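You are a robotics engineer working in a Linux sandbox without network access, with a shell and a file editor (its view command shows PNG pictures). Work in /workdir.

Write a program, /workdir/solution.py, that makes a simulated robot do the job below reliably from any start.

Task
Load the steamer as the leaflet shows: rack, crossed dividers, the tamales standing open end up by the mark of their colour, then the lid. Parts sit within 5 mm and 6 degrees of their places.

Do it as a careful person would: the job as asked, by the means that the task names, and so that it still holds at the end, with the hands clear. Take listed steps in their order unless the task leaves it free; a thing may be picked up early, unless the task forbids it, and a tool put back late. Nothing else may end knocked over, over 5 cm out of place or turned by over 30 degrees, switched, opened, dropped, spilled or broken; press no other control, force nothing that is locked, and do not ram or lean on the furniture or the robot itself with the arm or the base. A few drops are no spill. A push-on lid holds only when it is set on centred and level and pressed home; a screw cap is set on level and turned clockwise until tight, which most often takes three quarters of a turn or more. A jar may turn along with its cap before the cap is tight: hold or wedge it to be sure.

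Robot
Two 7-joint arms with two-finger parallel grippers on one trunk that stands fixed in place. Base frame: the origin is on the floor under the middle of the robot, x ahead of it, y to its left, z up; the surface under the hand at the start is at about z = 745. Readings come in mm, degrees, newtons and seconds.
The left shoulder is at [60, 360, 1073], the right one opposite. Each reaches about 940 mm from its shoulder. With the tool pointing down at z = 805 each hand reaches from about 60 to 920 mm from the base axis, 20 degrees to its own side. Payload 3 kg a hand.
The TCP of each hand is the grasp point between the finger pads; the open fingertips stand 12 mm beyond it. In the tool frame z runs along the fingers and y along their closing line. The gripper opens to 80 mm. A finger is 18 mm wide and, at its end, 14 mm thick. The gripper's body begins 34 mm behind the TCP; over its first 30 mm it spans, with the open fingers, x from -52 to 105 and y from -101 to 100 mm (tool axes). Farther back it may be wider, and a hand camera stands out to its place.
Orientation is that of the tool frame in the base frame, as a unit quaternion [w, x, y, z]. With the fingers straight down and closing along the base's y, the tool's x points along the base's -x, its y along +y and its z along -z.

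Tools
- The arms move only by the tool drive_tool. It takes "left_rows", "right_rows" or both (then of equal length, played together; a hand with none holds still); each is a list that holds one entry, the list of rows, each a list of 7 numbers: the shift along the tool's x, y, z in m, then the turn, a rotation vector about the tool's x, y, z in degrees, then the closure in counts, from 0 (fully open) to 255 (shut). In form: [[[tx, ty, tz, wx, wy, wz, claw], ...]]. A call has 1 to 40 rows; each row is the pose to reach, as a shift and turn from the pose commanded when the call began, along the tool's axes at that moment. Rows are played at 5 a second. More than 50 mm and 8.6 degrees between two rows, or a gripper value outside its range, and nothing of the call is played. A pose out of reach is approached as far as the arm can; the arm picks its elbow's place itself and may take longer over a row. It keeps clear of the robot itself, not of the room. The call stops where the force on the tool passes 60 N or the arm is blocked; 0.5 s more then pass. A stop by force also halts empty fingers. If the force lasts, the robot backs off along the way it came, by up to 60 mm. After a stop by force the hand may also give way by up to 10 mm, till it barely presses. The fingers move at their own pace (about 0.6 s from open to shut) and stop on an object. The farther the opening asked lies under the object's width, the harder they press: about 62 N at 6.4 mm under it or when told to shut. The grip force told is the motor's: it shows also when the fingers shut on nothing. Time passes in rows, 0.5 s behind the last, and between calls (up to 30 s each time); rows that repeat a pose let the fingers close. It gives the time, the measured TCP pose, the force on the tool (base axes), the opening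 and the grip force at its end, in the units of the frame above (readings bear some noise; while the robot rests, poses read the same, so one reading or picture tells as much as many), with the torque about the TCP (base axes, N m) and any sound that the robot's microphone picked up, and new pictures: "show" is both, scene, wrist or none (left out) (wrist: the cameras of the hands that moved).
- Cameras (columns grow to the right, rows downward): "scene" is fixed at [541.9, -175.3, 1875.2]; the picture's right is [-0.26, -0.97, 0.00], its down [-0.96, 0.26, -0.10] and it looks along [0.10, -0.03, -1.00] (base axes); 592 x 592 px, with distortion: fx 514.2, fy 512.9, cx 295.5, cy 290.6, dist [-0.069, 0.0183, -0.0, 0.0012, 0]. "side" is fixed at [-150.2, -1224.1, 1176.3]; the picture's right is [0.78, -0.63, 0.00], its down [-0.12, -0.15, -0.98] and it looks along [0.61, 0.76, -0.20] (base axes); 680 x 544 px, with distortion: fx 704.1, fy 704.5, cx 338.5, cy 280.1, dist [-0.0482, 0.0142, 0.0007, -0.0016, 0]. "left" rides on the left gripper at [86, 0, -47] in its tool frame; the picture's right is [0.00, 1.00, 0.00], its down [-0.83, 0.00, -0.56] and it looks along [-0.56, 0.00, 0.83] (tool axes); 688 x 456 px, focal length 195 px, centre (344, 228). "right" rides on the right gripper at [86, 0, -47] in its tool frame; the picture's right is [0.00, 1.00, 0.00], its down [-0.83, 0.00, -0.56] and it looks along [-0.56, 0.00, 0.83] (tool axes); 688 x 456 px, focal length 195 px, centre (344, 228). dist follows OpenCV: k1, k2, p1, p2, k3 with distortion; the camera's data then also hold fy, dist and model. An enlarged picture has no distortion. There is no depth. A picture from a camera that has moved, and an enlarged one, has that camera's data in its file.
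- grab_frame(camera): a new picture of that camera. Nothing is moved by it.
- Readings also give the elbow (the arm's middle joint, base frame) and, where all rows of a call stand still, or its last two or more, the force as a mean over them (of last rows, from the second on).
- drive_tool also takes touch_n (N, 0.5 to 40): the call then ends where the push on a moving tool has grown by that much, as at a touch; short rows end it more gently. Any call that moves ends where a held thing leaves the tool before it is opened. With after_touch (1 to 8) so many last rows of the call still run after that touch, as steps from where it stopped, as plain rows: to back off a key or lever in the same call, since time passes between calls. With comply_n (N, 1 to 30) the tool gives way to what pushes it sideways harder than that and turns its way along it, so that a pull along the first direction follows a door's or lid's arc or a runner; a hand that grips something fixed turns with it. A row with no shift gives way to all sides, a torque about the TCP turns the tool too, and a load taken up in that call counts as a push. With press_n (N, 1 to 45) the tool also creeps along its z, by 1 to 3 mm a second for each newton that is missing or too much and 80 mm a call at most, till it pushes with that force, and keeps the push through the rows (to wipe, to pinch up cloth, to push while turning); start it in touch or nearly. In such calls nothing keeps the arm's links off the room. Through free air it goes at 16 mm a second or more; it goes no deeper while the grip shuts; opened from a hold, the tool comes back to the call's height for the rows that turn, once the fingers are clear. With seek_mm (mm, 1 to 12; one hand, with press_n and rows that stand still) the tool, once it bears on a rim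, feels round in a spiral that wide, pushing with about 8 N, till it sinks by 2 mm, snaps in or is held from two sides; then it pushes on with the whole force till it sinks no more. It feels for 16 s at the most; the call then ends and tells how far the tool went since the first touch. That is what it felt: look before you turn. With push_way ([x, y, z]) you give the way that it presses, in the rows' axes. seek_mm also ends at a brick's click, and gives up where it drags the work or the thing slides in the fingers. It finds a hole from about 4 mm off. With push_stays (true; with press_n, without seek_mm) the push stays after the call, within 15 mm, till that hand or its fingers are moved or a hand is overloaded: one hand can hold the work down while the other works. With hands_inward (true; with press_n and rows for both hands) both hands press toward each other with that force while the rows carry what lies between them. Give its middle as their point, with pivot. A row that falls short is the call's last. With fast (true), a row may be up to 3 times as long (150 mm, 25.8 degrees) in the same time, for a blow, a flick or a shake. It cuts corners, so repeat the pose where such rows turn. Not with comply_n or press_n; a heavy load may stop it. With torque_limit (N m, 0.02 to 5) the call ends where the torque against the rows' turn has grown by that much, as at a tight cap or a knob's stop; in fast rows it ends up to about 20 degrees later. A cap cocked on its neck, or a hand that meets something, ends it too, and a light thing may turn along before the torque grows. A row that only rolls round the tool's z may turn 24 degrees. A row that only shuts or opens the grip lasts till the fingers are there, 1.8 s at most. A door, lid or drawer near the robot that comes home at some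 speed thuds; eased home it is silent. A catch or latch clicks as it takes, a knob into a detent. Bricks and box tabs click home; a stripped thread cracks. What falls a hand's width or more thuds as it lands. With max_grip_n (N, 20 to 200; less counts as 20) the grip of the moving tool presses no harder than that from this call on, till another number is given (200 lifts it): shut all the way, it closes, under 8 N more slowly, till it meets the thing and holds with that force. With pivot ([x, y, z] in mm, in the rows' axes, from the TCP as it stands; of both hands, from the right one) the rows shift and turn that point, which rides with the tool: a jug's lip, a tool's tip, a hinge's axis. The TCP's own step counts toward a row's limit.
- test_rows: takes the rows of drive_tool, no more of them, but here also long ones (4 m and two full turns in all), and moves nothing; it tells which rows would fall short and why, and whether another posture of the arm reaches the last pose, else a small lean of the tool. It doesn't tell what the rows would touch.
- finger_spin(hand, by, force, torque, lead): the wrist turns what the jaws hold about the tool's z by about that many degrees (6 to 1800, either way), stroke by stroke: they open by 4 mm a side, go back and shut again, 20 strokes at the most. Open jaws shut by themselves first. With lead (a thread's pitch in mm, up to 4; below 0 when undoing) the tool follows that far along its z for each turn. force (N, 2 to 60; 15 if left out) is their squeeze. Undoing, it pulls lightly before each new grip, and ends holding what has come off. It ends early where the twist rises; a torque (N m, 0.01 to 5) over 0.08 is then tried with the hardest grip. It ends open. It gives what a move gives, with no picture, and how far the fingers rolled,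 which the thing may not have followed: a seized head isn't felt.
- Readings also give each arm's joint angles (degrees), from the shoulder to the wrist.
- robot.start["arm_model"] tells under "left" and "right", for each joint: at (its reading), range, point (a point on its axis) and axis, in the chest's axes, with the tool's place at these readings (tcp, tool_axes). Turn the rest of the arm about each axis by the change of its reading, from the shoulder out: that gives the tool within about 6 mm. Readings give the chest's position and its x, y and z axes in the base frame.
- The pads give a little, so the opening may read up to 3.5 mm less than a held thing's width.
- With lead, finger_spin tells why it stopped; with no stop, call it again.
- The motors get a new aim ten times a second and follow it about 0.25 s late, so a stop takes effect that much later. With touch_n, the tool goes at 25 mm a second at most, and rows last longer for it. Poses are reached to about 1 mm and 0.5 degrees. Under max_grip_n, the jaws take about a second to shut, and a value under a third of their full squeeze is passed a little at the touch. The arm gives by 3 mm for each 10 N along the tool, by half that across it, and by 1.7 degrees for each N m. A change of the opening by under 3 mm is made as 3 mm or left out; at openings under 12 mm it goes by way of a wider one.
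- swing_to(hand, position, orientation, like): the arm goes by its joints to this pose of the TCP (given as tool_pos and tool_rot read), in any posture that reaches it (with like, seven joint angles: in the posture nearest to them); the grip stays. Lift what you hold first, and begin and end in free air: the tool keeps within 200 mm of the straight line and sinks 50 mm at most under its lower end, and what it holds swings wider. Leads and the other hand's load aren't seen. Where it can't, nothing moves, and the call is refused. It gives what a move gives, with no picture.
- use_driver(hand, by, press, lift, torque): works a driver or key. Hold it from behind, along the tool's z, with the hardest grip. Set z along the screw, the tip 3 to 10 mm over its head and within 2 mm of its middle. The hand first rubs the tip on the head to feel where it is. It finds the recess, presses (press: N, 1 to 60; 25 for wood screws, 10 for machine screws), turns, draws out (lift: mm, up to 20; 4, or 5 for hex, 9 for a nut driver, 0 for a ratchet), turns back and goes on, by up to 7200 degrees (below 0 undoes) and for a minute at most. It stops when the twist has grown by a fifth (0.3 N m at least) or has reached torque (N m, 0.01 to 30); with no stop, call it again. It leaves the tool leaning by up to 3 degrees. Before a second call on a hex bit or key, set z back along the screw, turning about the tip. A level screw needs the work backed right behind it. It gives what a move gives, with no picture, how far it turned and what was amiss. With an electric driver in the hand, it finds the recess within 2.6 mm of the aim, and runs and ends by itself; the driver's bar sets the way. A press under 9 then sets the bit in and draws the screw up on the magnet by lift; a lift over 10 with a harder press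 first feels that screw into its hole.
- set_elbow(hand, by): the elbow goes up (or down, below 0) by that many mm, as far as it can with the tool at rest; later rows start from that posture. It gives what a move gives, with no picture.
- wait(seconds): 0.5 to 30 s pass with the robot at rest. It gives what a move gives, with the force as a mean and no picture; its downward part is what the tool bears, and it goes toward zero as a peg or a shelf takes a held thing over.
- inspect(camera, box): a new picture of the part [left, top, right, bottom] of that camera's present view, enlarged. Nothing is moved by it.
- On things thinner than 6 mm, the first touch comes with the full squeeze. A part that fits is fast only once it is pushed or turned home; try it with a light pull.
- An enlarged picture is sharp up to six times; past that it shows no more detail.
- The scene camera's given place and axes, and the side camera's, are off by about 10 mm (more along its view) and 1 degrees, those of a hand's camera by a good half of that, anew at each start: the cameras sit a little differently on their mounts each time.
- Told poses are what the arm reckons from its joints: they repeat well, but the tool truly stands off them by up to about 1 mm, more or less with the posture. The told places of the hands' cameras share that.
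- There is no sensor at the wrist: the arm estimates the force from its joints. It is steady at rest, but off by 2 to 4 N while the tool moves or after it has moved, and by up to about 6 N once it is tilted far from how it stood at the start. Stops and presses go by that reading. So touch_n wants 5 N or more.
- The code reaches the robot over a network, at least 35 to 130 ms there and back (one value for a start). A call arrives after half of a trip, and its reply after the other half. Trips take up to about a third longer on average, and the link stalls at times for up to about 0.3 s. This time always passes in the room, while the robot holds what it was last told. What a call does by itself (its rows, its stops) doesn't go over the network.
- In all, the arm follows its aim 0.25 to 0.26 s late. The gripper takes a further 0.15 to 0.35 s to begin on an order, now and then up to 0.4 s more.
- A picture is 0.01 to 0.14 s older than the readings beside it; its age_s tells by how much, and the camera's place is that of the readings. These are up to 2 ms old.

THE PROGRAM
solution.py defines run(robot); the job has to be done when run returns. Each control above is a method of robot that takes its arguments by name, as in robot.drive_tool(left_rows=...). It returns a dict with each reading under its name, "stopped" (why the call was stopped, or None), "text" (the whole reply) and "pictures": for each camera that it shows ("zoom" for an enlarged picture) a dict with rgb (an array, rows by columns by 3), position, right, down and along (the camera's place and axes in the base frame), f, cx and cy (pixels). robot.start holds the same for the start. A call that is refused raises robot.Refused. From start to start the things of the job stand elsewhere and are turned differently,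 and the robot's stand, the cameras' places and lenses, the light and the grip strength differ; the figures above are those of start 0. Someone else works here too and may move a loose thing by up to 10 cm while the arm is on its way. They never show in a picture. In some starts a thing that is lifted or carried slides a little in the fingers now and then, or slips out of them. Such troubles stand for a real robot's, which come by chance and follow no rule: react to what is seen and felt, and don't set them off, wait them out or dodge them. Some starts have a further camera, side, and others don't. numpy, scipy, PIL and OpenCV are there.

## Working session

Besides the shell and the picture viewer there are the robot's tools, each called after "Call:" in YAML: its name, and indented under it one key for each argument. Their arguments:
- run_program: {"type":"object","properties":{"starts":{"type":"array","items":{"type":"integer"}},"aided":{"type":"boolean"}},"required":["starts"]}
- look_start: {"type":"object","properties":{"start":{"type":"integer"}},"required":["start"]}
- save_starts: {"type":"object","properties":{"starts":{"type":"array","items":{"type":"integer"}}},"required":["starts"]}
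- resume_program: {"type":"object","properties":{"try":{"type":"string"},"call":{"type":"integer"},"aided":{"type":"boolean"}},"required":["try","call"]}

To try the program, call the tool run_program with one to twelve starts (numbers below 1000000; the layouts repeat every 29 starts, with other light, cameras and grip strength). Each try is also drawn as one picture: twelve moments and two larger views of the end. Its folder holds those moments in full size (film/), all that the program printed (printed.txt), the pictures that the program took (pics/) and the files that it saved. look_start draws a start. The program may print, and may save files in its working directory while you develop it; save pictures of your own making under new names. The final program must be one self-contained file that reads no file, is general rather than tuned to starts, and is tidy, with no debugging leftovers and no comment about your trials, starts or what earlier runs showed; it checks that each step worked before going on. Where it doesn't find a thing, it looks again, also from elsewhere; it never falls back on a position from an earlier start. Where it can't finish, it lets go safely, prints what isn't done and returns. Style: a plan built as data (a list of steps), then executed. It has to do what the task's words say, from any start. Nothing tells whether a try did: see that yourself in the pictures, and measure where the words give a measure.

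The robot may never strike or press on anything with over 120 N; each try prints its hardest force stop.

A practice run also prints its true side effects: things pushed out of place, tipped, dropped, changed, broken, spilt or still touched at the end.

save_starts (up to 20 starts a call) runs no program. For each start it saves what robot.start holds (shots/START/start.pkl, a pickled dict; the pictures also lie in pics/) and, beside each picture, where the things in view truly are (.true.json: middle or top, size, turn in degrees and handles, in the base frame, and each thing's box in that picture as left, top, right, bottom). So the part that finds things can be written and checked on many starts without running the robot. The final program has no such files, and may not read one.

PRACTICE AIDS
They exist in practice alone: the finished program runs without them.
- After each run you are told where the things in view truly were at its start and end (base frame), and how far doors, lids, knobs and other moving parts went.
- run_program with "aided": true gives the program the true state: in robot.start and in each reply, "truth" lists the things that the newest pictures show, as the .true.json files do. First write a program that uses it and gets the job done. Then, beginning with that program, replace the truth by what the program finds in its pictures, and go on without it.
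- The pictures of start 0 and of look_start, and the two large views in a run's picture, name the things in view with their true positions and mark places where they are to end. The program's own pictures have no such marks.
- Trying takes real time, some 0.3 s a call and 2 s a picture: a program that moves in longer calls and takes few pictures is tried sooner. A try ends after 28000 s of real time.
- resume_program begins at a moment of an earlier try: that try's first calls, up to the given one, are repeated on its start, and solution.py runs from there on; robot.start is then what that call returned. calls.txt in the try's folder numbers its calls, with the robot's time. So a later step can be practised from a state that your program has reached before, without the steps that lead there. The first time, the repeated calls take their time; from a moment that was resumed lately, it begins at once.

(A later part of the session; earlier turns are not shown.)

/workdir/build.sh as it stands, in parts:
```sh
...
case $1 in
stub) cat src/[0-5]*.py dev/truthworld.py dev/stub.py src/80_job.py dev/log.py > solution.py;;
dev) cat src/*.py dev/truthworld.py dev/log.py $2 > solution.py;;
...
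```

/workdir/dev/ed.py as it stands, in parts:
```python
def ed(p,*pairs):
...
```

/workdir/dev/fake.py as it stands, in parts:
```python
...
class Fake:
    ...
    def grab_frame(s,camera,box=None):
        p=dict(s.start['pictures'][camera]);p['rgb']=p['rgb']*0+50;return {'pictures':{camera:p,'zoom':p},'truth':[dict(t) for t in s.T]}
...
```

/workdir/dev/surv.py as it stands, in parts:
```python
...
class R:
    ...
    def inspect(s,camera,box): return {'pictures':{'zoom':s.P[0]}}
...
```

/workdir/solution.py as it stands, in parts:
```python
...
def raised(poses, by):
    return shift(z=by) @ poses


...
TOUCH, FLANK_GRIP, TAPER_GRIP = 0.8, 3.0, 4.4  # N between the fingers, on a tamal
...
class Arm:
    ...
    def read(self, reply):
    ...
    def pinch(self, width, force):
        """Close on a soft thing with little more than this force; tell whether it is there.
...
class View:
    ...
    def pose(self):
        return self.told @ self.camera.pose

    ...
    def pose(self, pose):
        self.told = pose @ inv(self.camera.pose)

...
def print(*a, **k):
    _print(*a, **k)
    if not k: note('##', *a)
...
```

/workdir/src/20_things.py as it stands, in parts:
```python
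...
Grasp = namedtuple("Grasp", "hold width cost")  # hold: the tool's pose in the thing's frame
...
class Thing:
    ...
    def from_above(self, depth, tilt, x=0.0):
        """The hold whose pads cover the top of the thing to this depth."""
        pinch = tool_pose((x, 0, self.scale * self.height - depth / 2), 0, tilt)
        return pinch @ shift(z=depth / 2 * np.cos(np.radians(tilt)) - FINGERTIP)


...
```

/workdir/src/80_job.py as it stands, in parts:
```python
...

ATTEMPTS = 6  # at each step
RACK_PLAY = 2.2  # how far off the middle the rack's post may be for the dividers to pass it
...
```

```bash
cd /workdir && cat src/20_things.py
```

```text
# ---------------------------------------------------------------------------
# The things. Their proportions are given here; their scale is measured.
# A thing's frame has its origin in the middle of its foot, with z upward.
# ---------------------------------------------------------------------------

FINGERTIP = 12.0
WORK_HEIGHT = 745.0

Grasp = namedtuple("Grasp", "hold width cost")  # hold: the tool's pose in the thing's frame
Seat = namedtuple("Seat", "x y z yaw")          # a place in the pot, turned about its axis


class Thing:
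    height = radius = 0.0
    solids = ()
    spins = np.arange(0, 360, 10)  # turns about its axis that leave it the same
    stretches = (np.eye(3),)       # ways in which it may be out of round
    slip = (8, 0, 6, 0, 10, 0)     # by what shifts and turns of the tool it may give in the fingers
    sway = (8, 8, 4, 3, 3, 3)      # and by what it may come to rest off the place where it is let go
    doubt = (0.5, 0.5, 0.5, 0.2, 0.2, 0.2)  # and by what any measured pose may be off
    roughness = 0.4                # how far its true edges stray from those given here
    least_edges = 16               # with fewer in sight it counts as hidden
    least_likeness = 0.25          # in pictures: below this it is not there,
    sure_likeness = 0.35           # above this it is,
    likeness_in_pot = 0.25         # or above this, where the pot hides much of it
    falls = (0.0,)                 # heights over its place at which it may be let go
    fall_cost = 0.0                # for each mm
    pace = 7                       # mm a row at which it is lowered
    feelers = ((0, 0, 0),)         # shifts and turns with which it is tried, where it sticks
    tolerance = (5, 6)             # how far off its place it should sit at most, and by what angle,
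    utmost = (5, 6)                # and how far it may, where it cannot be set any better

    def __init__(self, name, scale, pose=None):
        self.name, self.pose, self.scale = name, pose, scale
        self.in_pot = None         # its pose in the pot's frame, while it is there
        self.seated = False        # whether it has been seen in its place
        self.stretch = np.eye(3)

    def play(self):
        """By what shifts and turns it is sought round the pose at which it is expected."""
        return 10, 10, 0, 0, 0, 0

    def distance(self, points):
        own = apply(inv(self.pose), points) / self.scale
        return self.scale * np.min([solid(own) for solid in self.solids], axis=0)

    @property
    def extent(self):
        """No part of it is farther from its middle."""
        return self.scale * (self.radius + self.height / 2)

    @property
    def frame(self):
        """Its axes, at its middle."""
        return moved_to(self.pose, self.middle(self.pose))

    def middle(self, poses):
        return place_of(poses) + poses[..., :3, 2] * self.scale * self.height / 2

    def lowest(self, poses):
        """The height of its lowest point."""
        return poses[..., 2, 3] - self.scale * self.radius * np.sin(np.radians(lean_of(poses)))

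    def way_out(self):
        """The shift by which it is first lifted."""
        return 35 * UP

    def clashes(self, poses, others):
        """At which of the poses it would be where another thing already is."""
        return np.zeros(len(poses), bool)

    def hull(self, margin=0.0):
        """Points round the thing's foot and top."""
        heights = [[-margin], [self.scale * self.height + margin]]
        rims = ring(self.scale * self.radius + margin, heights, range(0, 360, 30))
        return apply(self.pose, rims).reshape(-1, 3)

    def is_at(self, place, leniently=False):
        most = self.utmost if leniently else self.tolerance
        off = inv(place) @ self.pose
        angle = lean_of(off) if len(self.spins) > 2 else min(norm(turn_of(off @ turn(z=by))) for by in self.spins)
        return norm(self.middle(self.pose) - self.middle(place)) < most[0] and angle < most[1]

    def is_under(self, pose):
        return norm((place_of(pose) - place_of(self.pose))[:2]) < self.scale * self.radius

    def from_above(self, depth, tilt, x=0.0):
        """The hold whose pads cover the top of the thing to this depth."""
        pinch = tool_pose((x, 0, self.scale * self.height - depth / 2), 0, tilt)
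        return pinch @ shift(z=depth / 2 * np.cos(np.radians(tilt)) - FINGERTIP)


class Hand(Thing):
    """The robot's own hand, in the tool's frame. Its edges are those of the black pads."""
    radius = 170.0

    def __init__(self, pose, width):
        super().__init__("hand", 1.0, pose)
        self.half = width / 2
        self.solids = [box((-24, 24), (-103, 103), (-130, -34))]
        for side in (np.array([1, 1]), np.array([-1, -1])):
            self.solids += [box((-10, 10), sorted(side * np.add(ys, self.half)), zs)
                            for ys, zs in (((0, 15), (-8, 12)), ((3, 26), (-34, -8)))]

    def hull(self, margin=0.0):
        return apply(self.pose, grid((-1, 1), (-1, 1), (-1, 1)) * np.add((9, self.half + 14, 12), margin))

    def edges(self, eye):
        front, back, root, tip, x = self.half + 1, self.half + 9.3, -7.2, 7.75, 9.0
        pad = np.concatenate([
            edges_of(*stretch((x, back, root), (x, back, tip - 1), 12), (0, -1, 0), DARKER),
            edges_of(*stretch((x, back - 0.6, root), (-x, back - 0.6, root), 12), (0, -1, 0), DARKER),
            edges_of(*stretch((x, front, tip), (x, back - 1, tip), 8), (0, 0, -1), DARKER),
            edges_of(*stretch((-x, front, root), (-x, back - 1, root), 8), (1, 0, 0), DARKER)])
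        return np.concatenate([pad, pad * [1, -1, 1]])


class Pot(Thing):
    """Its handles lie along x."""
    height, radius = 150.0, 85.5
    solids = (cylinder(85.5, (0, 150), bore=82),
              box((82, 118), (-29, 29), (0, 116)), box((-118, -82), (-29, 29), (0, 116)))
    marks = {"green": -45, "red": 45, "pink": 135, "yellow": 225}
    mark_shades = {"green": (0, -1, 0.5), "red": (0, 1, 0.3), "pink": (0.2, 1, -0.2), "yellow": (0.2, 0.2, 1)}
    sway, doubt, least_edges = (10, 10, 0, 0, 0, 6), (0.5, 0.5, 0.5, 0, 0, 0.2), 50
    shelf = 29.5                   # the height of the rack's plate in it
    seats = {"rack": Seat(0, 0, 3.5, 0), "lower divider": Seat(0, 0, shelf, 90),
             "upper divider": Seat(0, 0, shelf, 0), "lid": Seat(0, 0, 143, 0)}
    quarter = ((20.5, 60.5), (60.5, 20.5), (25.8, 25.8))  # where tamales stand between two dividers

    def play(self):
        return 10, 10, 0, 0, 0, 6

    def edges(self, eye):
        rim = tube(*circle(84.55, 150.25, range(0, 360, 8)), 2.33, eye, LIGHTER)
        rim[norm(rim[:, 0, :2], axis=1) > 84.55, 3] = UNLIKE
        parts = [rim]
        for colour, middle in self.marks.items():
            ends, span = middle + np.array([-20.1, 20.1]), middle + np.linspace(-14, 14, 5)
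            for radius, foot, outward in ((81.9, 131, -1), (85.5, 125.2, 1)):
                sides = ring(radius, np.linspace(foot + 2, 142, 5)[:, None], ends)
                mark = [edges_of(sides, UP, ring(1, 0, ends + [90, -90]), self.mark_shades[colour]),
                        edges_of(*circle(radius, foot, span), UP, self.mark_shades[colour])]
                parts.append(facing(np.concatenate(mark), eye, outward))
        return np.concatenate(parts)

    def place(self, seat):
        x, y, z, yaw = seat
        return self.pose @ turn(z=yaw) @ shift(*self.scale * np.array([x, y, z]))


class Rack(Thing):
    height, radius = 52.0, 75.0
    solids = (cylinder(75, (0, 26)), cylinder(7.5, (0, 52)))
    sway, tolerance, utmost = (8, 8, 4, 3, 3, 0), (11, 4), (11, 6)  # it is centred afterwards
    falls, fall_cost = np.arange(54, 92, 1.5), 1.0  # the hand is wider than the pot

    def edges(self, eye):
        return np.concatenate([disc(75.15, 27.5, 48), tube(*stretch(30 * UP, 52 * UP, 6), 7.3, eye, DARKER)])

    def grasps(self, pose):
        return [Grasp(self.from_above(9, tilt), 14 * self.scale, 0) for tilt in range(0, 42, 3)]


class Divider(Thing):
    """It stands along x."""
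    height, radius = 93.0, 81.0
    solids = (box((-81, 81), (-1.2, 1.2), (0, 93)),)
    spins, slip, sway = (0, 180), (20, 0, 16, 0, 20, 0), (0, 8, 4, 3, 3, 3)
    least_likeness, sure_likeness, likeness_in_pot = 0.15, 0.27, 0.15
    falls, fall_cost = (1.0, 3.0, 5.0, 8.0, 12.0, 16.0, 22.0), 0.2
    pace, feelers = 3, ((0, 0, 0), (0, 1, 0), (0, -1, 0), (0, 0, 0.8), (0, 0, -0.8), (1.2, 0, 0), (-1.2, 0, 0))

    def play(self):
        return 6, 4, 0, 3, 0, 2

    def edges(self, eye):
        lines = [((81, 0, 93), (8, 0, 93), 9), ((81, 0, 0), (81, 0, 93), 9)]
        half = np.concatenate([stretch(*line)[0] for line in lines])
        along = np.repeat([stretch(*line)[1] for line in lines], 9, axis=0)
        return np.concatenate([tube(half * [side, 1, 1], along, 1.1, eye) for side in (-1, 1)]
                              + [edges_of(*stretch((-81, 0, 0), (81, 0, 0), 16), UP)])

    def grasps(self, pose):
        return [Grasp(self.from_above(13, tilt, x), 2.0, abs(x) / 12)
                for tilt in sorted(np.r_[-20:15:5, 15:36:2.5], key=abs) for x in (-13, 13, -26, 26, -40, 40, -54, 54)]


class Lid(Thing):
    height, radius = 42.0, 88.0
    solids = (cylinder(88, (0, 14)), cylinder(55, (0, 24)), cylinder(16, (0, 42)))
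    sway, falls = (8, 8, 4, 3, 3, 0), (-1.0,)
    feelers = ((0, 0, 0), *ring(3, 0, range(0, 360, 60)))

    def edges(self, eye):
        return np.concatenate([disc(88.2, 11.1, 36), disc(77.6, 11.7, 24),
                               facing(disc(15.25, 42.6, 30, DARKER), eye * [1, 1, 0], -1)])

    def grasps(self, pose):
        return [Grasp(self.from_above(13, tilt), 30 * self.scale, 0) for tilt in range(0, 36, 4)]


class Tamal(Thing):
    height, radius = 103.0, 16.5
    solids = (cylinder(16.5, (0, 78)), cylinder(14, (0, 91)), cylinder(12.5, (0, 103)))
    shades = {"green": (0, -0.28, 0.84), "red": (0, 1.05, 1.03), "pink": (0, 0.69, 0.47), "yellow": (0, 0.29, 1.21)}
    stretches = [(turn(z=angle) @ np.diag([1.11, 0.92, 1, 1]) @ turn(z=-angle))[:3, :3]
                 for angle in range(0, 180, 30)]
    sway, tolerance, utmost = (8, 8, 8, 3, 3, 0), (8, 8), (15, 15)
    roughness, least_likeness, sure_likeness, likeness_in_pot = 0.9, 0.17, 0.3, 0.35
    falls, fall_cost = (2.0, 3.5, 5.0, 7.0, 9.5, 12.0, 14.0, 17.0, 21.0), 0.5

    def __init__(self, colour, scale):
        super().__init__(colour + " tamal", scale)
        self.colour, self.filling = colour, self.shades[colour]  # the latter as it shows from above

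    @property
    def fallen(self):
        return self.in_pot is None and lean_of(self.pose) > 12

    @property
    def frame(self):
        return super().frame if self.in_pot is None else self.pose

    def play(self):
        if self.in_pot is not None:
            return 0, 0, 0, 20, 20, 0
        return super().play() if lean_of(self.pose) < 4 else (6, 6, 6, 14, 14, 0)

    def way_out(self):
        axis = self.pose[:3, 2]  # it would drag on what it leans against
        return super().way_out() - self.fallen * 30 * axis[2] * axis * [1, 1, 0]

    def clashes(self, poses, others):
        cores = np.concatenate([place_of(poses) + poses[:, :3, 2] * self.scale * z for z in (52, 70, 88)])
        free = [other.distance(cores) for other in others
                if other is not self and (isinstance(other, Tamal) or self.in_pot is not None)]
        return np.reshape(free, (-1, len(poses))).min(axis=0, initial=np.inf) < 7

    def edges(self, eye):
        eye = eye @ inv(self.stretch)
        shade, front = self.shades[self.colour], heading(eye)
        if self.in_pot is not None:  # only its filling shows
            filling = np.concatenate([disc(9.5, 94, 16, LIGHTER),
                                      spots(ring(4, 94, range(0, 360, 30)), self.filling)])
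            filling[:, :3] = filling[:, :3] @ self.stretch
            return filling if unit(eye)[2] > 0.85 else filling[:0]
        heights, radii = np.array([(16, 15.6), (26, 16.3), (36, 16.3), (56, 16.3), (63, 16.4),
                                   (70, 16.2), (77, 15.8), (84, 15.0)]).T
        flanks = tube(np.outer(heights, UP), UP, radii, eye)
        string = tube(*circle(16, 48.5, front + np.linspace(-65, 65, 6)), 1.2, eye, (1, 0, -0.3))
        near = front + np.linspace(-60, 60, 5)
        far = near + 180
        mouth = edges_of(*circle(11.5, 97, near), ring(1, 1, far), DARKER)
        parts = [flanks, string, mouth, spots(ring(16, [[30], [58], [68]], near[1:4]), shade)]
        if unit(eye - 97 * UP)[2] > 0.5:  # the filling shows
            parts += [edges_of(*circle(7.5, 93.5, far), ring(1, 0, near), LIGHTER), spots(ring(3, 94, far[::2]), shade)]
        if self.fallen:  # its foot shows
            parts.append(edges_of(*circle(12.5, 1, near if eye[2] > 0 else far), 50 * UP - ring(12, 0, near)))
        edges = np.concatenate(parts)
        edges[:, :3] = edges[:, :3] @ self.stretch
        return edges

    def grasps(self, pose):
        if self.in_pot is not None or lean_of(pose) < 12:
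            return [Grasp(self.from_above(10, tilt), 26 * self.scale, 0)
                    for tilt in sorted(range(-25, 40, 5), key=abs)]
        tilts = range(40, 125, 8 if lean_of(pose) > 85 else 4)
        return [Grasp(tool_pose((0, 0, z * self.scale), 0, side * tilt) @ shift(z=-3), 32 * self.scale, 0)
                for z, tilt, side in grid((46, 58), tilts, (-1, 1))]


class Table(Thing):
    """The table with the furniture round it. Its frame lies over it, as high as the board."""
    radius = 450.0
    top = ((-273, 400), (-435, 435), (-800, -10))
    solids = (box((-276, 600), (459, 1200), (-800, 1200)),    # fridge
              box((-90, 600), (-1200, -436), (-800, 175)),    # counter
              box((108, 400), (170, 440), (-10, 140)),        # tub
              box((140, 400), (-260, 260), (-10, 100)),       # leaflet
              box((190, 400), (-260, 260), (-10, 400)),
              box((105, 400), (-433, -180), (-10, 60)))       # cloth

    def hull(self, margin=0.0):
        return apply(self.pose, grid((-280, 110), (-450, 450), (0, margin)))

    def edges(self, eye):
        (front, _), (right, left), (_, z) = self.top
        corners = [(0, right, z), (front, right, z), (front, 0, z), (front, left, z), (100, left, z)]
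        return border(corners, 15, (0, 1, 1))


class Bench(Thing):
    """The board with all that stands on it. Its frame lies between the dividers' stands, x ahead."""
    radius = 400.0
    board = ((-220.8, 88.5), (-366.5, 364), (-9.5, 0))
    cups = grid((-197, -130), (-311, -244, -177, 177, 244, 311), (0,))
    slots = {"lower divider": 132.7, "upper divider": -132.7}
    stands = grid((-55, 55), list(slots.values()), (0,))

    def __init__(self, table, scale):
        super().__init__("board", scale, table.pose)
        self.table, self.things = table, []

    def hull(self, margin=0.0):
        return self.table.hull(margin)

    def edges(self, eye):
        return border(grid(*self.board[:2], [0])[[0, 1, 3, 2, 0]], 24)

    def named(self, name):
        return [thing for thing in self.things if thing.name == name]

    @property
    def pot(self):
        return self.named("pot")[0]

    def note(self, thing):
        """Take in a thing's new pose: what is in the pot goes with the pot."""
        if thing.in_pot is not None:
            thing.in_pot = inv(self.pot.pose) @ thing.pose
        for other in self.things:
            if other.in_pot is not None:
                other.pose = self.pot.pose @ other.in_pot

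    def let_fall(self, thing):
        """Expect a thing that has left the fingers right under where it was."""
        pot, level = self.pot, self.ground(place_of(thing.pose))[2]
        if pot.is_under(thing.pose):
            level = self.level(Pot.seats[thing.name].z if thing.name in Pot.seats else Pot.shelf)
        thing.pose = raised(thing.pose, level - thing.lowest(thing.pose))
        thing.in_pot = inv(pot.pose) @ thing.pose if pot.is_under(thing.pose) else None

    def at(self, x, y, z=0.0):
        return self.pose @ shift(*self.scale * np.array([x, y, z]))

    def level(self, height):
        return self.pose[2, 3] + self.scale * height

    def ground(self, places):
        """The points on the board or the table right under these places."""
        own = apply(inv(self.pose), places) * [1, 1, 0]
        own[..., 2] = np.where(box(*self.board)(own / self.scale) > 0, Table.top[2][1], 0)
        return apply(self.pose, own)

    def distance(self, points, near, without=(), flat=True):
        """How far points are from all solids (flat: board and table too); exact up to `near`."""
        own = apply(inv(self.pose), points)
        found = self.table.distance(points)
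        if flat:
            found = np.minimum(found, box(*Table.top)(apply(inv(self.table.pose), points)))
        low = own[:, 2] < 35 + near
        on_board = own[low] / self.scale
        cup, stand = cylinder(23, (0, 22)), box((-12, 12), (-10, 10), (0, 32))
        fixtures = [cup(on_board - at) for at in self.cups]
        fixtures += [stand(on_board - at) for at in self.stands]
        fixtures += [box(*self.board)(on_board)] if flat else []
        found[low] = np.minimum(found[low], self.scale * np.min(fixtures, axis=0))
        for thing in self.things:
            if thing not in without:
                close = norm(points - thing.middle(thing.pose), axis=-1) < thing.extent + near
                found[close] = np.minimum(found[close], thing.distance(points[close]))
        return found
```

```bash
cd /workdir && cat src/30_planner.py
```

```text
# ---------------------------------------------------------------------------
# Choosing arms, grasps and ways. "Room" is a distance from an obstacle or a
# joint's limit, in units of the least that is safe: 1 or more will do.
# ---------------------------------------------------------------------------

SHOULDERS = {"left": np.array([60.0, 360.0, 1073.0]), "right": np.array([60.0, -360.0, 1073.0])}
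MIRROR = {"left": -1, "right": 1}  # the way in which an arm's joints count
UPPER_ARM, FOREARM, FOREARM_KINK, WRIST_OFFSET, HAND_LENGTH = 326.6, 392.8, 12.1, 88.0, 207.0
ROLL_MIDDLE, ROLL_RANGE = -45.0, 164.0
AMPLE_ROOM, LEAST_ROOMS = 5.0, (1.0, 0.6)  # the last where there is no other way
APPROACH_PLAY, RELEASE_PLAY = 14.0, 4.0  # how much wider than the thing the fingers open
PROD_PLAY = 5.0  # how far from the rack's post a divider is lowered to prod it
SLIDE_PLAY = 5.0  # how far from its spot the pot may stay

Posture = namedtuple("Posture", "room roll balls")
Move = namedtuple("Move", "cost side grasp pick")


def hand_balls(opening):
    """Balls that cover the hand: x, y, z in the tool's frame, radius and safe distance."""
    def balls(xs, ys, z, radius=0, safe=3):
        return grid(xs, ys, [z], [radius], [safe])

    parts = []
    for z, thickness, count in ((12, 14.5, 6), (3, 14.5, 2), (-6, 14.5, 2), (-12, 18.3, 2),
                                (-18, 22, 2), (-24, 26, 2)):
        across = opening / 2 + np.linspace(0, thickness, count)
        parts.append(balls(np.linspace(-9, 9, count + 1), np.r_[across, -across], z, safe=1.3))
    for z, half, count in ((-34, 19, 27), (-45, 24, 27), (-70, 29, 9), (-100, 31, 3)):
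        parts.append(balls((-half, half), np.linspace(-103, 103, count), z))
    parts += [balls([0], np.linspace(-103, 103, 11), -34), balls((-9, 9), (-103, 103), -34),
              balls((-40, -46, -52), np.linspace(-20, 20, 6), -47),
              *(balls([-52], (-20, 0, 20), z) for z in (-54, -62, -72, -84)),
              balls([93], [0], -65.5, 20, 4), balls((45, 65), [0], -80, 16, 4),
              balls([0], [0], -130, 48, 6), balls([0], [0], -185, 50, 6),
              balls([0], [0], -240, 52, 6)]
    return np.concatenate(parts)


def posture(side, tools):
    """How the arm stands, elbow up, at each of the tool's poses."""
    shoulder, along = SHOULDERS[side], tools[:, :3, 2]
    back = place_of(tools) - HAND_LENGTH * along
    forearm = unit(unit(back - shoulder) - 0.3 * UP)
    for _ in range(4):
        out = unit(forearm - along * dot(forearm, along)[:, None])
        wrist = back - WRIST_OFFSET * out
        span, line = norm(wrist - shoulder, axis=-1), unit(wrist - shoulder)
        over = unit(UP - line * line[:, 2:])
        cosine = (FOREARM ** 2 + span ** 2 - UPPER_ARM ** 2) / (2 * FOREARM * span)
        dip = np.arccos(np.clip(cosine, -1, 1))[:, None] + np.radians(FOREARM_KINK)
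        forearm = line * np.cos(dip) - over * np.sin(dip)
    hinge, x_axis = np.cross(out, along), tools[:, :3, 0]
    twist = np.degrees(np.arccos(np.clip(dot(hinge, np.cross(over, line)), -1, 1)))
    bend = np.degrees(np.arccos(np.clip(dot(forearm, along), -1, 1)))
    roll = wrapped(heading([-dot(out, x_axis), MIRROR[side] * dot(hinge, x_axis)]), ROLL_MIDDLE)
    room = np.min([(UPPER_ARM + FOREARM - span) / 8, (span - 230) / 20, (120 - twist) / 15,
                   (bend - 9) / 4, (ROLL_RANGE - abs(roll - ROLL_MIDDLE)) / 7], axis=0)
    bulge = MIRROR[side] * hinge
    links = ((wrist, 56), (wrist + 80 * bulge, 50), (wrist + 70 * bulge - 100 * forearm, 42),
             (wrist - 200 * forearm, 62), (wrist - 300 * forearm, 66))
    balls = np.stack([np.c_[at, np.tile([radius, 10], (len(at), 1))] for at, radius in links], 1)
    return Posture(room, roll, balls)


def room_at(bench, side, tools, opening, without=()):
    """The room of arm and hand at each of the tool's poses."""
    room, _, arm = posture(side, tools)
    hand = hand_balls(opening)
    reached = np.flatnonzero(room > 0.5)
    for begin in range(0, len(reached), 200):
        some = reached[begin:begin + 200]
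        balls = np.concatenate([np.tile(hand, (len(some), 1, 1)), arm[some]], axis=1)
        balls[:, :len(hand), :3] = (hand[:, :3] @ tools[some, :3, :3].transpose(0, 2, 1)
                                    + place_of(tools[some])[:, None])
        points, radius, safe = np.split(balls.reshape(-1, 5), [3, 4], axis=1)
        free = bench.distance(points, (radius + AMPLE_ROOM * safe)[:, 0], without)[:, None] - radius
        room[some] = np.minimum(room[some], (free / safe).reshape(len(some), -1).min(axis=1))
    return np.minimum(room, AMPLE_ROOM)


def elbow_room(bench, side, tools):
    """How many mm the forearm stays from the furniture at each of the tool's poses."""
    balls = posture(side, tools).balls
    return (bench.table.distance(balls[..., :3]) - balls[..., 3]).min(axis=1)


def best_holds(bench, side, thing, poses, hold, opening, clear_level, least_room=1.0):
    """For each pose of the thing: the cost and the tool's pose of the best way to hold it so.

    The arm also has to reach the height at which all of the thing is over clear_level.
    """
    spins = np.array([turn(z=angle) for angle in thing.spins])
    tools = (poses[:, None] @ spins @ hold).reshape(-1, 4, 4)
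    lifted = tools.copy()
    lifted[:, 2, 3] += np.repeat(np.maximum(clear_level - thing.lowest(poses), 0), len(spins))
    handy, room = (abs(tools[:, 2, 1]) < 0.3) & (lean_of(tools) > 120), np.zeros(len(tools))
    room[handy] = posture(side, lifted[handy]).room
    fit = room >= least_room
    room[fit] = np.minimum(room[fit], room_at(bench, side, tools[fit], opening, [thing]))
    costs = ((180 - lean_of(tools)) / 30) ** 2 + 20 * tools[:, 2, 1] ** 2
    costs = np.where(room >= least_room, costs + 6 / np.maximum(room, least_room) ** 2, np.inf)
    best = costs.reshape(len(poses), -1).argmin(axis=1) + len(spins) * np.arange(len(poses))
    return costs[best], tools[best]


def best_release(bench, side, thing, targets, grasp, least_room=1.0):
    """The cost and the tool's pose of the best way to set a held thing down."""
    options = [(cost + thing.fall_cost * fall, raised(pose, fall)) for pose, cost, falls in targets for fall in falls]
    extra, released = map(np.array, zip(*options))
    costs, tools = best_holds(bench, side, thing, released, grasp.hold,
                              grasp.width + RELEASE_PLAY, bench.level(Pot.height + 10), least_room)
    best = np.argmin(costs + extra)
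    return costs[best] + extra[best], tools[best]


def best_moves(bench, thing, poses, *stops, least_room=1.0):
    """For each pose of the thing, the best move from there to one of the targets of each stop."""
    moves = [Move(np.inf, None, None, None)] * len(poses)
    for side in SHOULDERS if all(stops) and len(poses) else ():
        for grasp in thing.grasps(poses[0]):
            costs, picks = best_holds(bench, side, thing, np.array(poses), grasp.hold,
                                      grasp.width + APPROACH_PLAY, bench.level(Tamal.height + 10), least_room)
            if any(costs + grasp.cost < [move.cost for move in moves]):
                onward = sum(best_release(bench, side, thing, targets, grasp)[0] for targets in stops)
                moves = [Move(cost, side, grasp, pick) if cost < move.cost else move
                         for move, cost, pick in zip(moves, costs + grasp.cost + onward, picks)]
    return moves


def free_spots(bench, tamal, lying):
    """Poses in which a tamal may be set down on the bare board."""
    spots = [bench.at(x, y) for x, y in grid(range(-195, 30, 27), range(-320, 321, 20))]
    length = tamal.scale * tamal.height
    if lying:
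        flat = shift(z=tamal.scale * tamal.radius) @ turn(y=90) @ shift(z=-length / 2)
        spots = [spot @ turn(z=yaw) @ flat for spot in spots for yaw in range(0, 360, 15)]
    axes = np.array([apply(spot, np.outer(np.linspace(0, length, 6), UP)) for spot in spots])
    axes[..., 2] = bench.level(24)
    free = bench.distance(axes.reshape(-1, 3), 60, [tamal], flat=False).reshape(len(spots), -1)
    return [spot for spot, least in zip(spots, free.min(axis=1)) if least > 26]


def stages(bench, thing, place):
    """Lists of targets: the thing's place, then spots from which a new grasp reaches the list before."""
    targets = [(place, 0.0, thing.falls)]
    yield targets
    for lying in (False, True) if isinstance(thing, Tamal) else ():
        spots = free_spots(bench, thing, lying)
        onward = best_moves(bench, thing, spots, targets)
        targets = [(spot, then.cost, (1.0, 2.5)) for spot, then in zip(spots, onward) if then.cost < np.inf]
        yield targets


def next_move(bench, things, place):
    """Which of the things gets to the place with the fewest grasps, and by what first move."""
    for least_room in LEAST_ROOMS:
        for lists in zip(*(stages(bench, thing, place) for thing in things)):
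            moves = [best_moves(bench, thing, [thing.pose], targets, least_room=least_room)[0]
                     for thing, targets in zip(things, lists)]
            best = np.argmin([move.cost for move in moves])
            if moves[best].cost < np.inf:
                return things[best], moves[best]
    raise Setback("no grasp brings the %s to its place" % things[0].name)


def next_release(bench, arm, choices):
    """The pose to which to lower a held thing: over the first list of targets within reach, if any."""
    for targets in filter(None, choices):
        cost, tool = best_release(bench, arm.side, arm.held, targets, arm.grasp, 0.55)
        if cost < np.inf:
            return tool @ inv(arm.grasp.hold)
    return None


def prodding_targets(bench):
    """Targets in which a divider's corner stands in the pot, just outside the rack's post."""
    rack, = bench.named("rack")
    outward = heading(place_of(rack.pose) - place_of(bench.pot.pose))
    targets = []
    for skew, flip in grid((0, -20, 20, -40, 40), (0, 180)):
        corner = turn(z=outward + skew - 90) @ shift(0, 8.2 * rack.scale + PROD_PLAY, 33 * rack.scale) @ turn(z=flip)
        for slant, aside in ((62, 11), (70, 23)):
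            slanted = shift(aside) @ turn(y=-slant) @ shift(Divider.radius * rack.scale)
            targets.append((shift(*place_of(rack.pose)) @ corner @ slanted, abs(skew) / 10, (0.0,)))
    return targets


def prodding_move(bench, divider, place):
    """The move that takes a divider so that it can prod the rack and then go to its place."""
    for least_room in LEAST_ROOMS:
        move, = best_moves(bench, divider, [divider.pose], prodding_targets(bench),
                           [(place, 0.0, divider.falls)], least_room=least_room)
        if move.cost < np.inf:
            return move
    raise Setback("no grasp brings the divider to the rack")


def loading_spot(bench):
    """Where the pot is within reach and lets the hand get at the dividers beside it."""
    pot, start, options = bench.pot, bench.pot.pose, []
    dividers = [part for name in bench.slots for part in bench.named(name) if part.in_pot is None]
    for x, y in grid((-135, -150, -165), (-30, -15, 0, 15, 30)):
        goal = place_of(bench.at(x, y))
        way = np.linspace(place_of(start), goal, 6)[1:] + [0, 0, 60]
        if bench.distance(way, 130, [pot], flat=False).min() > 98 * pot.scale:
            cost = (-135 - x) / 3 + (y / 20) ** 2
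            for short, part in product((0, SLIDE_PLAY), dividers):
                pot.pose = moved_to(start, place_of(bench.at(x + short, y)))
                move, = best_moves(bench, part, [part.pose], [(pot.place(pot.seats[part.name]), 0.0, part.falls)])
                cost += min(move.cost, 100) / 2
            options.append((cost, moved_to(start, goal)))
    pot.pose = start
    return min(options, key=first, default=(np.inf, start))[1]


def best_slide(bench, goal):
    """The arm, and its pose on the pot's rim, that draws or pushes the pot straight to a goal, if any."""
    pot = bench.pot
    way = place_of(goal) - place_of(pot.pose)
    rim = shift(83.75 * pot.scale) @ turn(z=90)
    tools = np.array([shift(*place_of(pot.pose)) @ turn(z=heading(way) + behind) @ rim
                      @ turn(z=flip) @ pot.from_above(14, tilt)
                      for behind, tilt, flip in grid((0, 180), (0, 15), (0, 180))])
    options = []
    for side in SHOULDERS:
        room = np.min([room_at(bench, side, by @ tools, 24, [pot])
                       for by in (shift(), shift(*way), shift(z=60))], axis=0)
        options += [(min(free, 3) - index / 8, side, tool)
                    for index, (free, tool) in enumerate(zip(room, tools)) if free >= 1]
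    return max(options, key=first, default=(0, None, None))[1:]


def between(side, start, goal, shares):
    """The tool's poses on a straight way, turning the way round that the wrist allows."""
    ends = []
    for pose, roll in zip((start, goal), posture(side, np.array([start, goal])).roll):
        swing = unit(np.cross(-UP, pose[:3, 2])) * (180 - lean_of(pose))
        yaw = heading(-(turn(*-swing) @ pose)[:3, 0])
        yaw = wrapped(yaw, heading(place_of(pose) - SHOULDERS[side]) - MIRROR[side] * roll)
        ends.append(np.r_[place_of(pose), swing, yaw])
    mixed = ends[0] + np.outer(shares, ends[1] - ends[0])
    return np.array([shift(*m[:3]) @ turn(*m[3:6]) @ tool_pose((0, 0, 0), m[6]) for m in mixed])


def way_up(side, pose, level):
    """Poses that lead straight up to a level, but last toward the shoulder if reach ends."""
    top = raised(pose, max(level - pose[2, 3], 0))
    inward = unit((SHOULDERS[side] - place_of(top)) * [1, 1, 0])
    tops = np.array([shift(*inward * by) @ top for by in range(0, 61, 6)])
    reached = np.argmax(posture(side, tops).room >= 0.9)
    if reached == 0:
        return [top]
    return [raised(pose, max(level - 65 - pose[2, 3], 0)), tops[reached]]


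def way_across(bench, side, start, goal, opening, without):
    """Poses that lead from start to goal, drawn toward the open front where room is short."""
    front = place_of(bench.at(-290, 170 if side == "left" else -100, 300))
    ways = []
    for share in (0, 0.15, 0.3, 0.5, 0.75, 1):
        corners = [start] + [shift(*share * (front - place_of(pose))) @ pose
                             for pose in (start, goal) if share] + [goal]
        poses = np.concatenate([between(side, a, b, np.linspace(0, 1, 20))
                                for a, b in zip(corners, corners[1:])])
        room = room_at(bench, side, poses, opening, without)
        if room.min() >= min(room[0], room[-1], 2.5) - 0.2:
            return corners[1:]
        ways.append((room.min(), corners[1:]))
    least, way = max(ways, key=first)
    if least < min(0.5, room[0] - 1.5):
        raise Setback("the arm has no free way")
    return way
```

```bash
cd /workdir && ls runs | tail -14 && d=$(ls -d runs/*start4105 | tail -1) && cat $d/printed.txt | head -30 && sed -n 588,604p $d/calls.txt | cut -c1-260
```

```text
073_start4107
073_start4108
073_start4109
074_start4101
075_start4101
075_start4104
076_start4095
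076_start4101
077_start4095
077_start4101
078_start276
078_start4101
079_start276
079_start4101
stand each pink tamal by its mark: the pink tamal has slipped out
stand each pink tamal by its mark: the pink tamal has slipped out
stand each pink tamal by its mark: the pink tamal has slipped out
The steamer is loaded.
588 855.2 s drive_tool
589 856.9 s drive_tool
590 857.0 s inspect
591 861.3 s drive_tool
592 861.4 s inspect
593 866.2 s drive_tool
594 866.2 s inspect
595 871.4 s drive_tool
596 872.6 s drive_tool
597 873.8 s drive_tool
598 875.6 s drive_tool
599 876.7 s wait
600 877.7 s wait
601 879.0 s drive_tool
602 881.0 s drive_tool
603 882.6 s drive_tool
604 884.0 s drive_tool
```

```bash
cd /workdir && cat > /tmp/exp_pinch.py <<'EOF'


def run(robot):
    arms = [Arm(robot, s) for s in ("right", "left")]
    arm = min(arms, key=lambda a: a.pose[2, 3])
    print(arm.side, arm.pose.round(2), arm.width)
    drive = arm.drive
    def logged(poses, **o):
        r = drive(poses, **o)
        print("ask %.2f  w %.2f  f %.2f z %.1f" % (arm.opening, arm.width, arm.squeeze, arm.pose[2, 3]))
        return r
    arm.drive = logged
    width = arm.width - 14
    robot.grab_frame(camera=arm.side)
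    print(arm.pinch(width, FLANK_GRIP))
    robot.inspect(camera=arm.side, box=[244, 230, 444, 430])
    for _ in range(3):
        arm.read(robot.wait(seconds=0.5)); print("wait", arm.width, arm.squeeze)
    for _ in range(6):
        arm.drive([raised(arm.aim, 3)])
    robot.inspect(camera=arm.side, box=[244, 230, 444, 430])
EOF
cat src/*.py /tmp/exp_pinch.py > solution.py; ls -d runs/*4105
```

```text
runs/073_start4105
```

Call:
resume_program:
  try: "073_start4105"
  call: 595

```text
start 4105: the program ran to its end; ended at 882 s after 14 calls; force stops 0; side effects: none; picture: runs/080_start4105/film.png
truly, at the start (base frame, mm): steamer pot middle [777.0, -157.0, 832.0], turned 94.0 degrees; steamer rack middle [857.0, 90.0, 782.0], turned -91.0 degrees; lower divider middle [850.0, -36.0, 803.0], turned -1.0 degrees; upper divider middle [843.0, -308.0, 803.0], turned -1.0 degrees; green tamal middle [635.0, -574.0, 798.0], turned -113.0 degrees; green tamal middle [643.0, -351.0, 808.0], turned -91.0 degrees; green tamal middle [720.0, 81.0, 808.0], turned -91.0 degrees; red tamal middle [709.0, -421.0, 808.0], turned -91.0 degrees; red tamal middle [719.0, 12.0, 808.0], turned -91.0 degrees; red tamal middle [655.0, 151.0, 808.0], turned -91.0 degrees; pink tamal middle [710.0, -352.0, 808.0], turned -91.0 degrees; pink tamal middle [801.0, 241.0, 790.0], turned 76.0 degrees; pink tamal middle [653.0, 82.0, 808.0], turned -91.0 degrees; yellow tamal middle [699.0, -536.0, 808.0], turned 130.0 degrees; yellow tamal middle [642.0, -419.0, 808.0], turned -91.0 degrees; yellow tamal middle [652.0, 13.0, 808.0], turned -91.0 degrees
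truly, at the end (base frame, mm): steamer pot middle [706.0, -198.0, 832.0], turned 95.0 degrees; steamer rack middle [705.0, -198.0, 786.0], turned -111.0 degrees; lower divider middle [706.0, -199.0, 833.0], turned 95.0 degrees; upper divider middle [707.0, -198.0, 833.0], turned 5.0 degrees; green tamal middle [680.0, -137.0, 838.0], turned 41.0 degrees; green tamal middle [644.0, -182.0, 838.0], turned 43.0 degrees; green tamal middle [682.0, -171.0, 838.0], turned -69.0 degrees; red tamal middle [691.0, -261.0, 838.0], turned -150.0 degrees; red tamal middle [647.0, -225.0, 838.0], turned -140.0 degrees; red tamal middle [683.0, -230.0, 838.0], turned 172.0 degrees; pink tamal middle [733.0, -260.0, 838.0], turned 114.0 degrees; pink tamal middle [801.0, 241.0, 790.0], turned 67.0 degrees; pink tamal middle [771.0, -214.0, 838.0], turned -121.0 degrees; yellow tamal middle [699.0, -536.0, 808.0], turned 130.0 degrees; yellow tamal middle [642.0, -420.0, 808.0], turned -91.0 degrees; yellow tamal middle [652.0, 13.0, 808.0], turned -91.0 degrees
left [[ 3.000e-02  9.900e-01  1.400e-01  7.991e+02]
 [ 7.400e-01 -1.200e-01  6.600e-01  2.331e+02]
 [ 6.700e-01  9.000e-02 -7.400e-01  7.919e+02]
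 [ 0.000e+00  0.000e+00  0.000e+00  1.000e+00]] 46.9
ask 35.90  w 35.60  f 0.10 z 791.1
ask 33.70  w 33.30  f 1.90 z 791.2
True
wait 33.3 1.6
wait 33.3 1.0
wait 33.3 1.6
ask 34.30  w 33.00  f 1.40 z 794.5
ask 34.30  w 33.00  f 1.20 z 797.5
ask 34.30  w 32.70  f 0.50 z 800.5
ask 34.30  w 32.70  f 0.10 z 803.5
ask 34.30  w 32.70  f 0.10 z 806.8
ask 34.30  w 32.70  f 0.00 z 809.5
```

```bash
cd /workdir && python3 - <<'EOF'
import sys; sys.path.insert(0,'dev')
from ed import ed
ed('src/80_job.py', "ATTEMPTS = 6  # at each step", "ATTEMPTS = 8  # at each step")
ed('src/20_things.py', """        return [Grasp(self.from_above(13, tilt, x), 2.0, abs(x) / 12)
                for tilt in sorted(np.r_[-20:15:5, 15:36:2.5], key=abs) for x in (-13, 13, -26, 26, -40, 40, -54, 54)]
""", """        tilts = sorted(np.r_[-20:15:5, 15:36:2.5], key=abs)
        return [Grasp(self.from_above(13, tilt, x), 2.0, abs(x) / 12)
                for tilt in tilts for x in (-13, 13, -26, 26, -40, 40, -54, 54)]
""")
EOF
./build.sh final; awk 'length>120{print FILENAME": "FNR": "length}' solution.py; grep -n "print(\|open(\|truth" solution.py; rm -rf /tmp/src_081; cp -r src /tmp/src_081
```

```text
1882 solution.py
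1837:                print("%s: %s" % (step.words, setback))
1877:            print("Not done: " + "; ".join(rest.words for rest in PLAN[index:]))
1882:    print("The steamer is loaded.")
```

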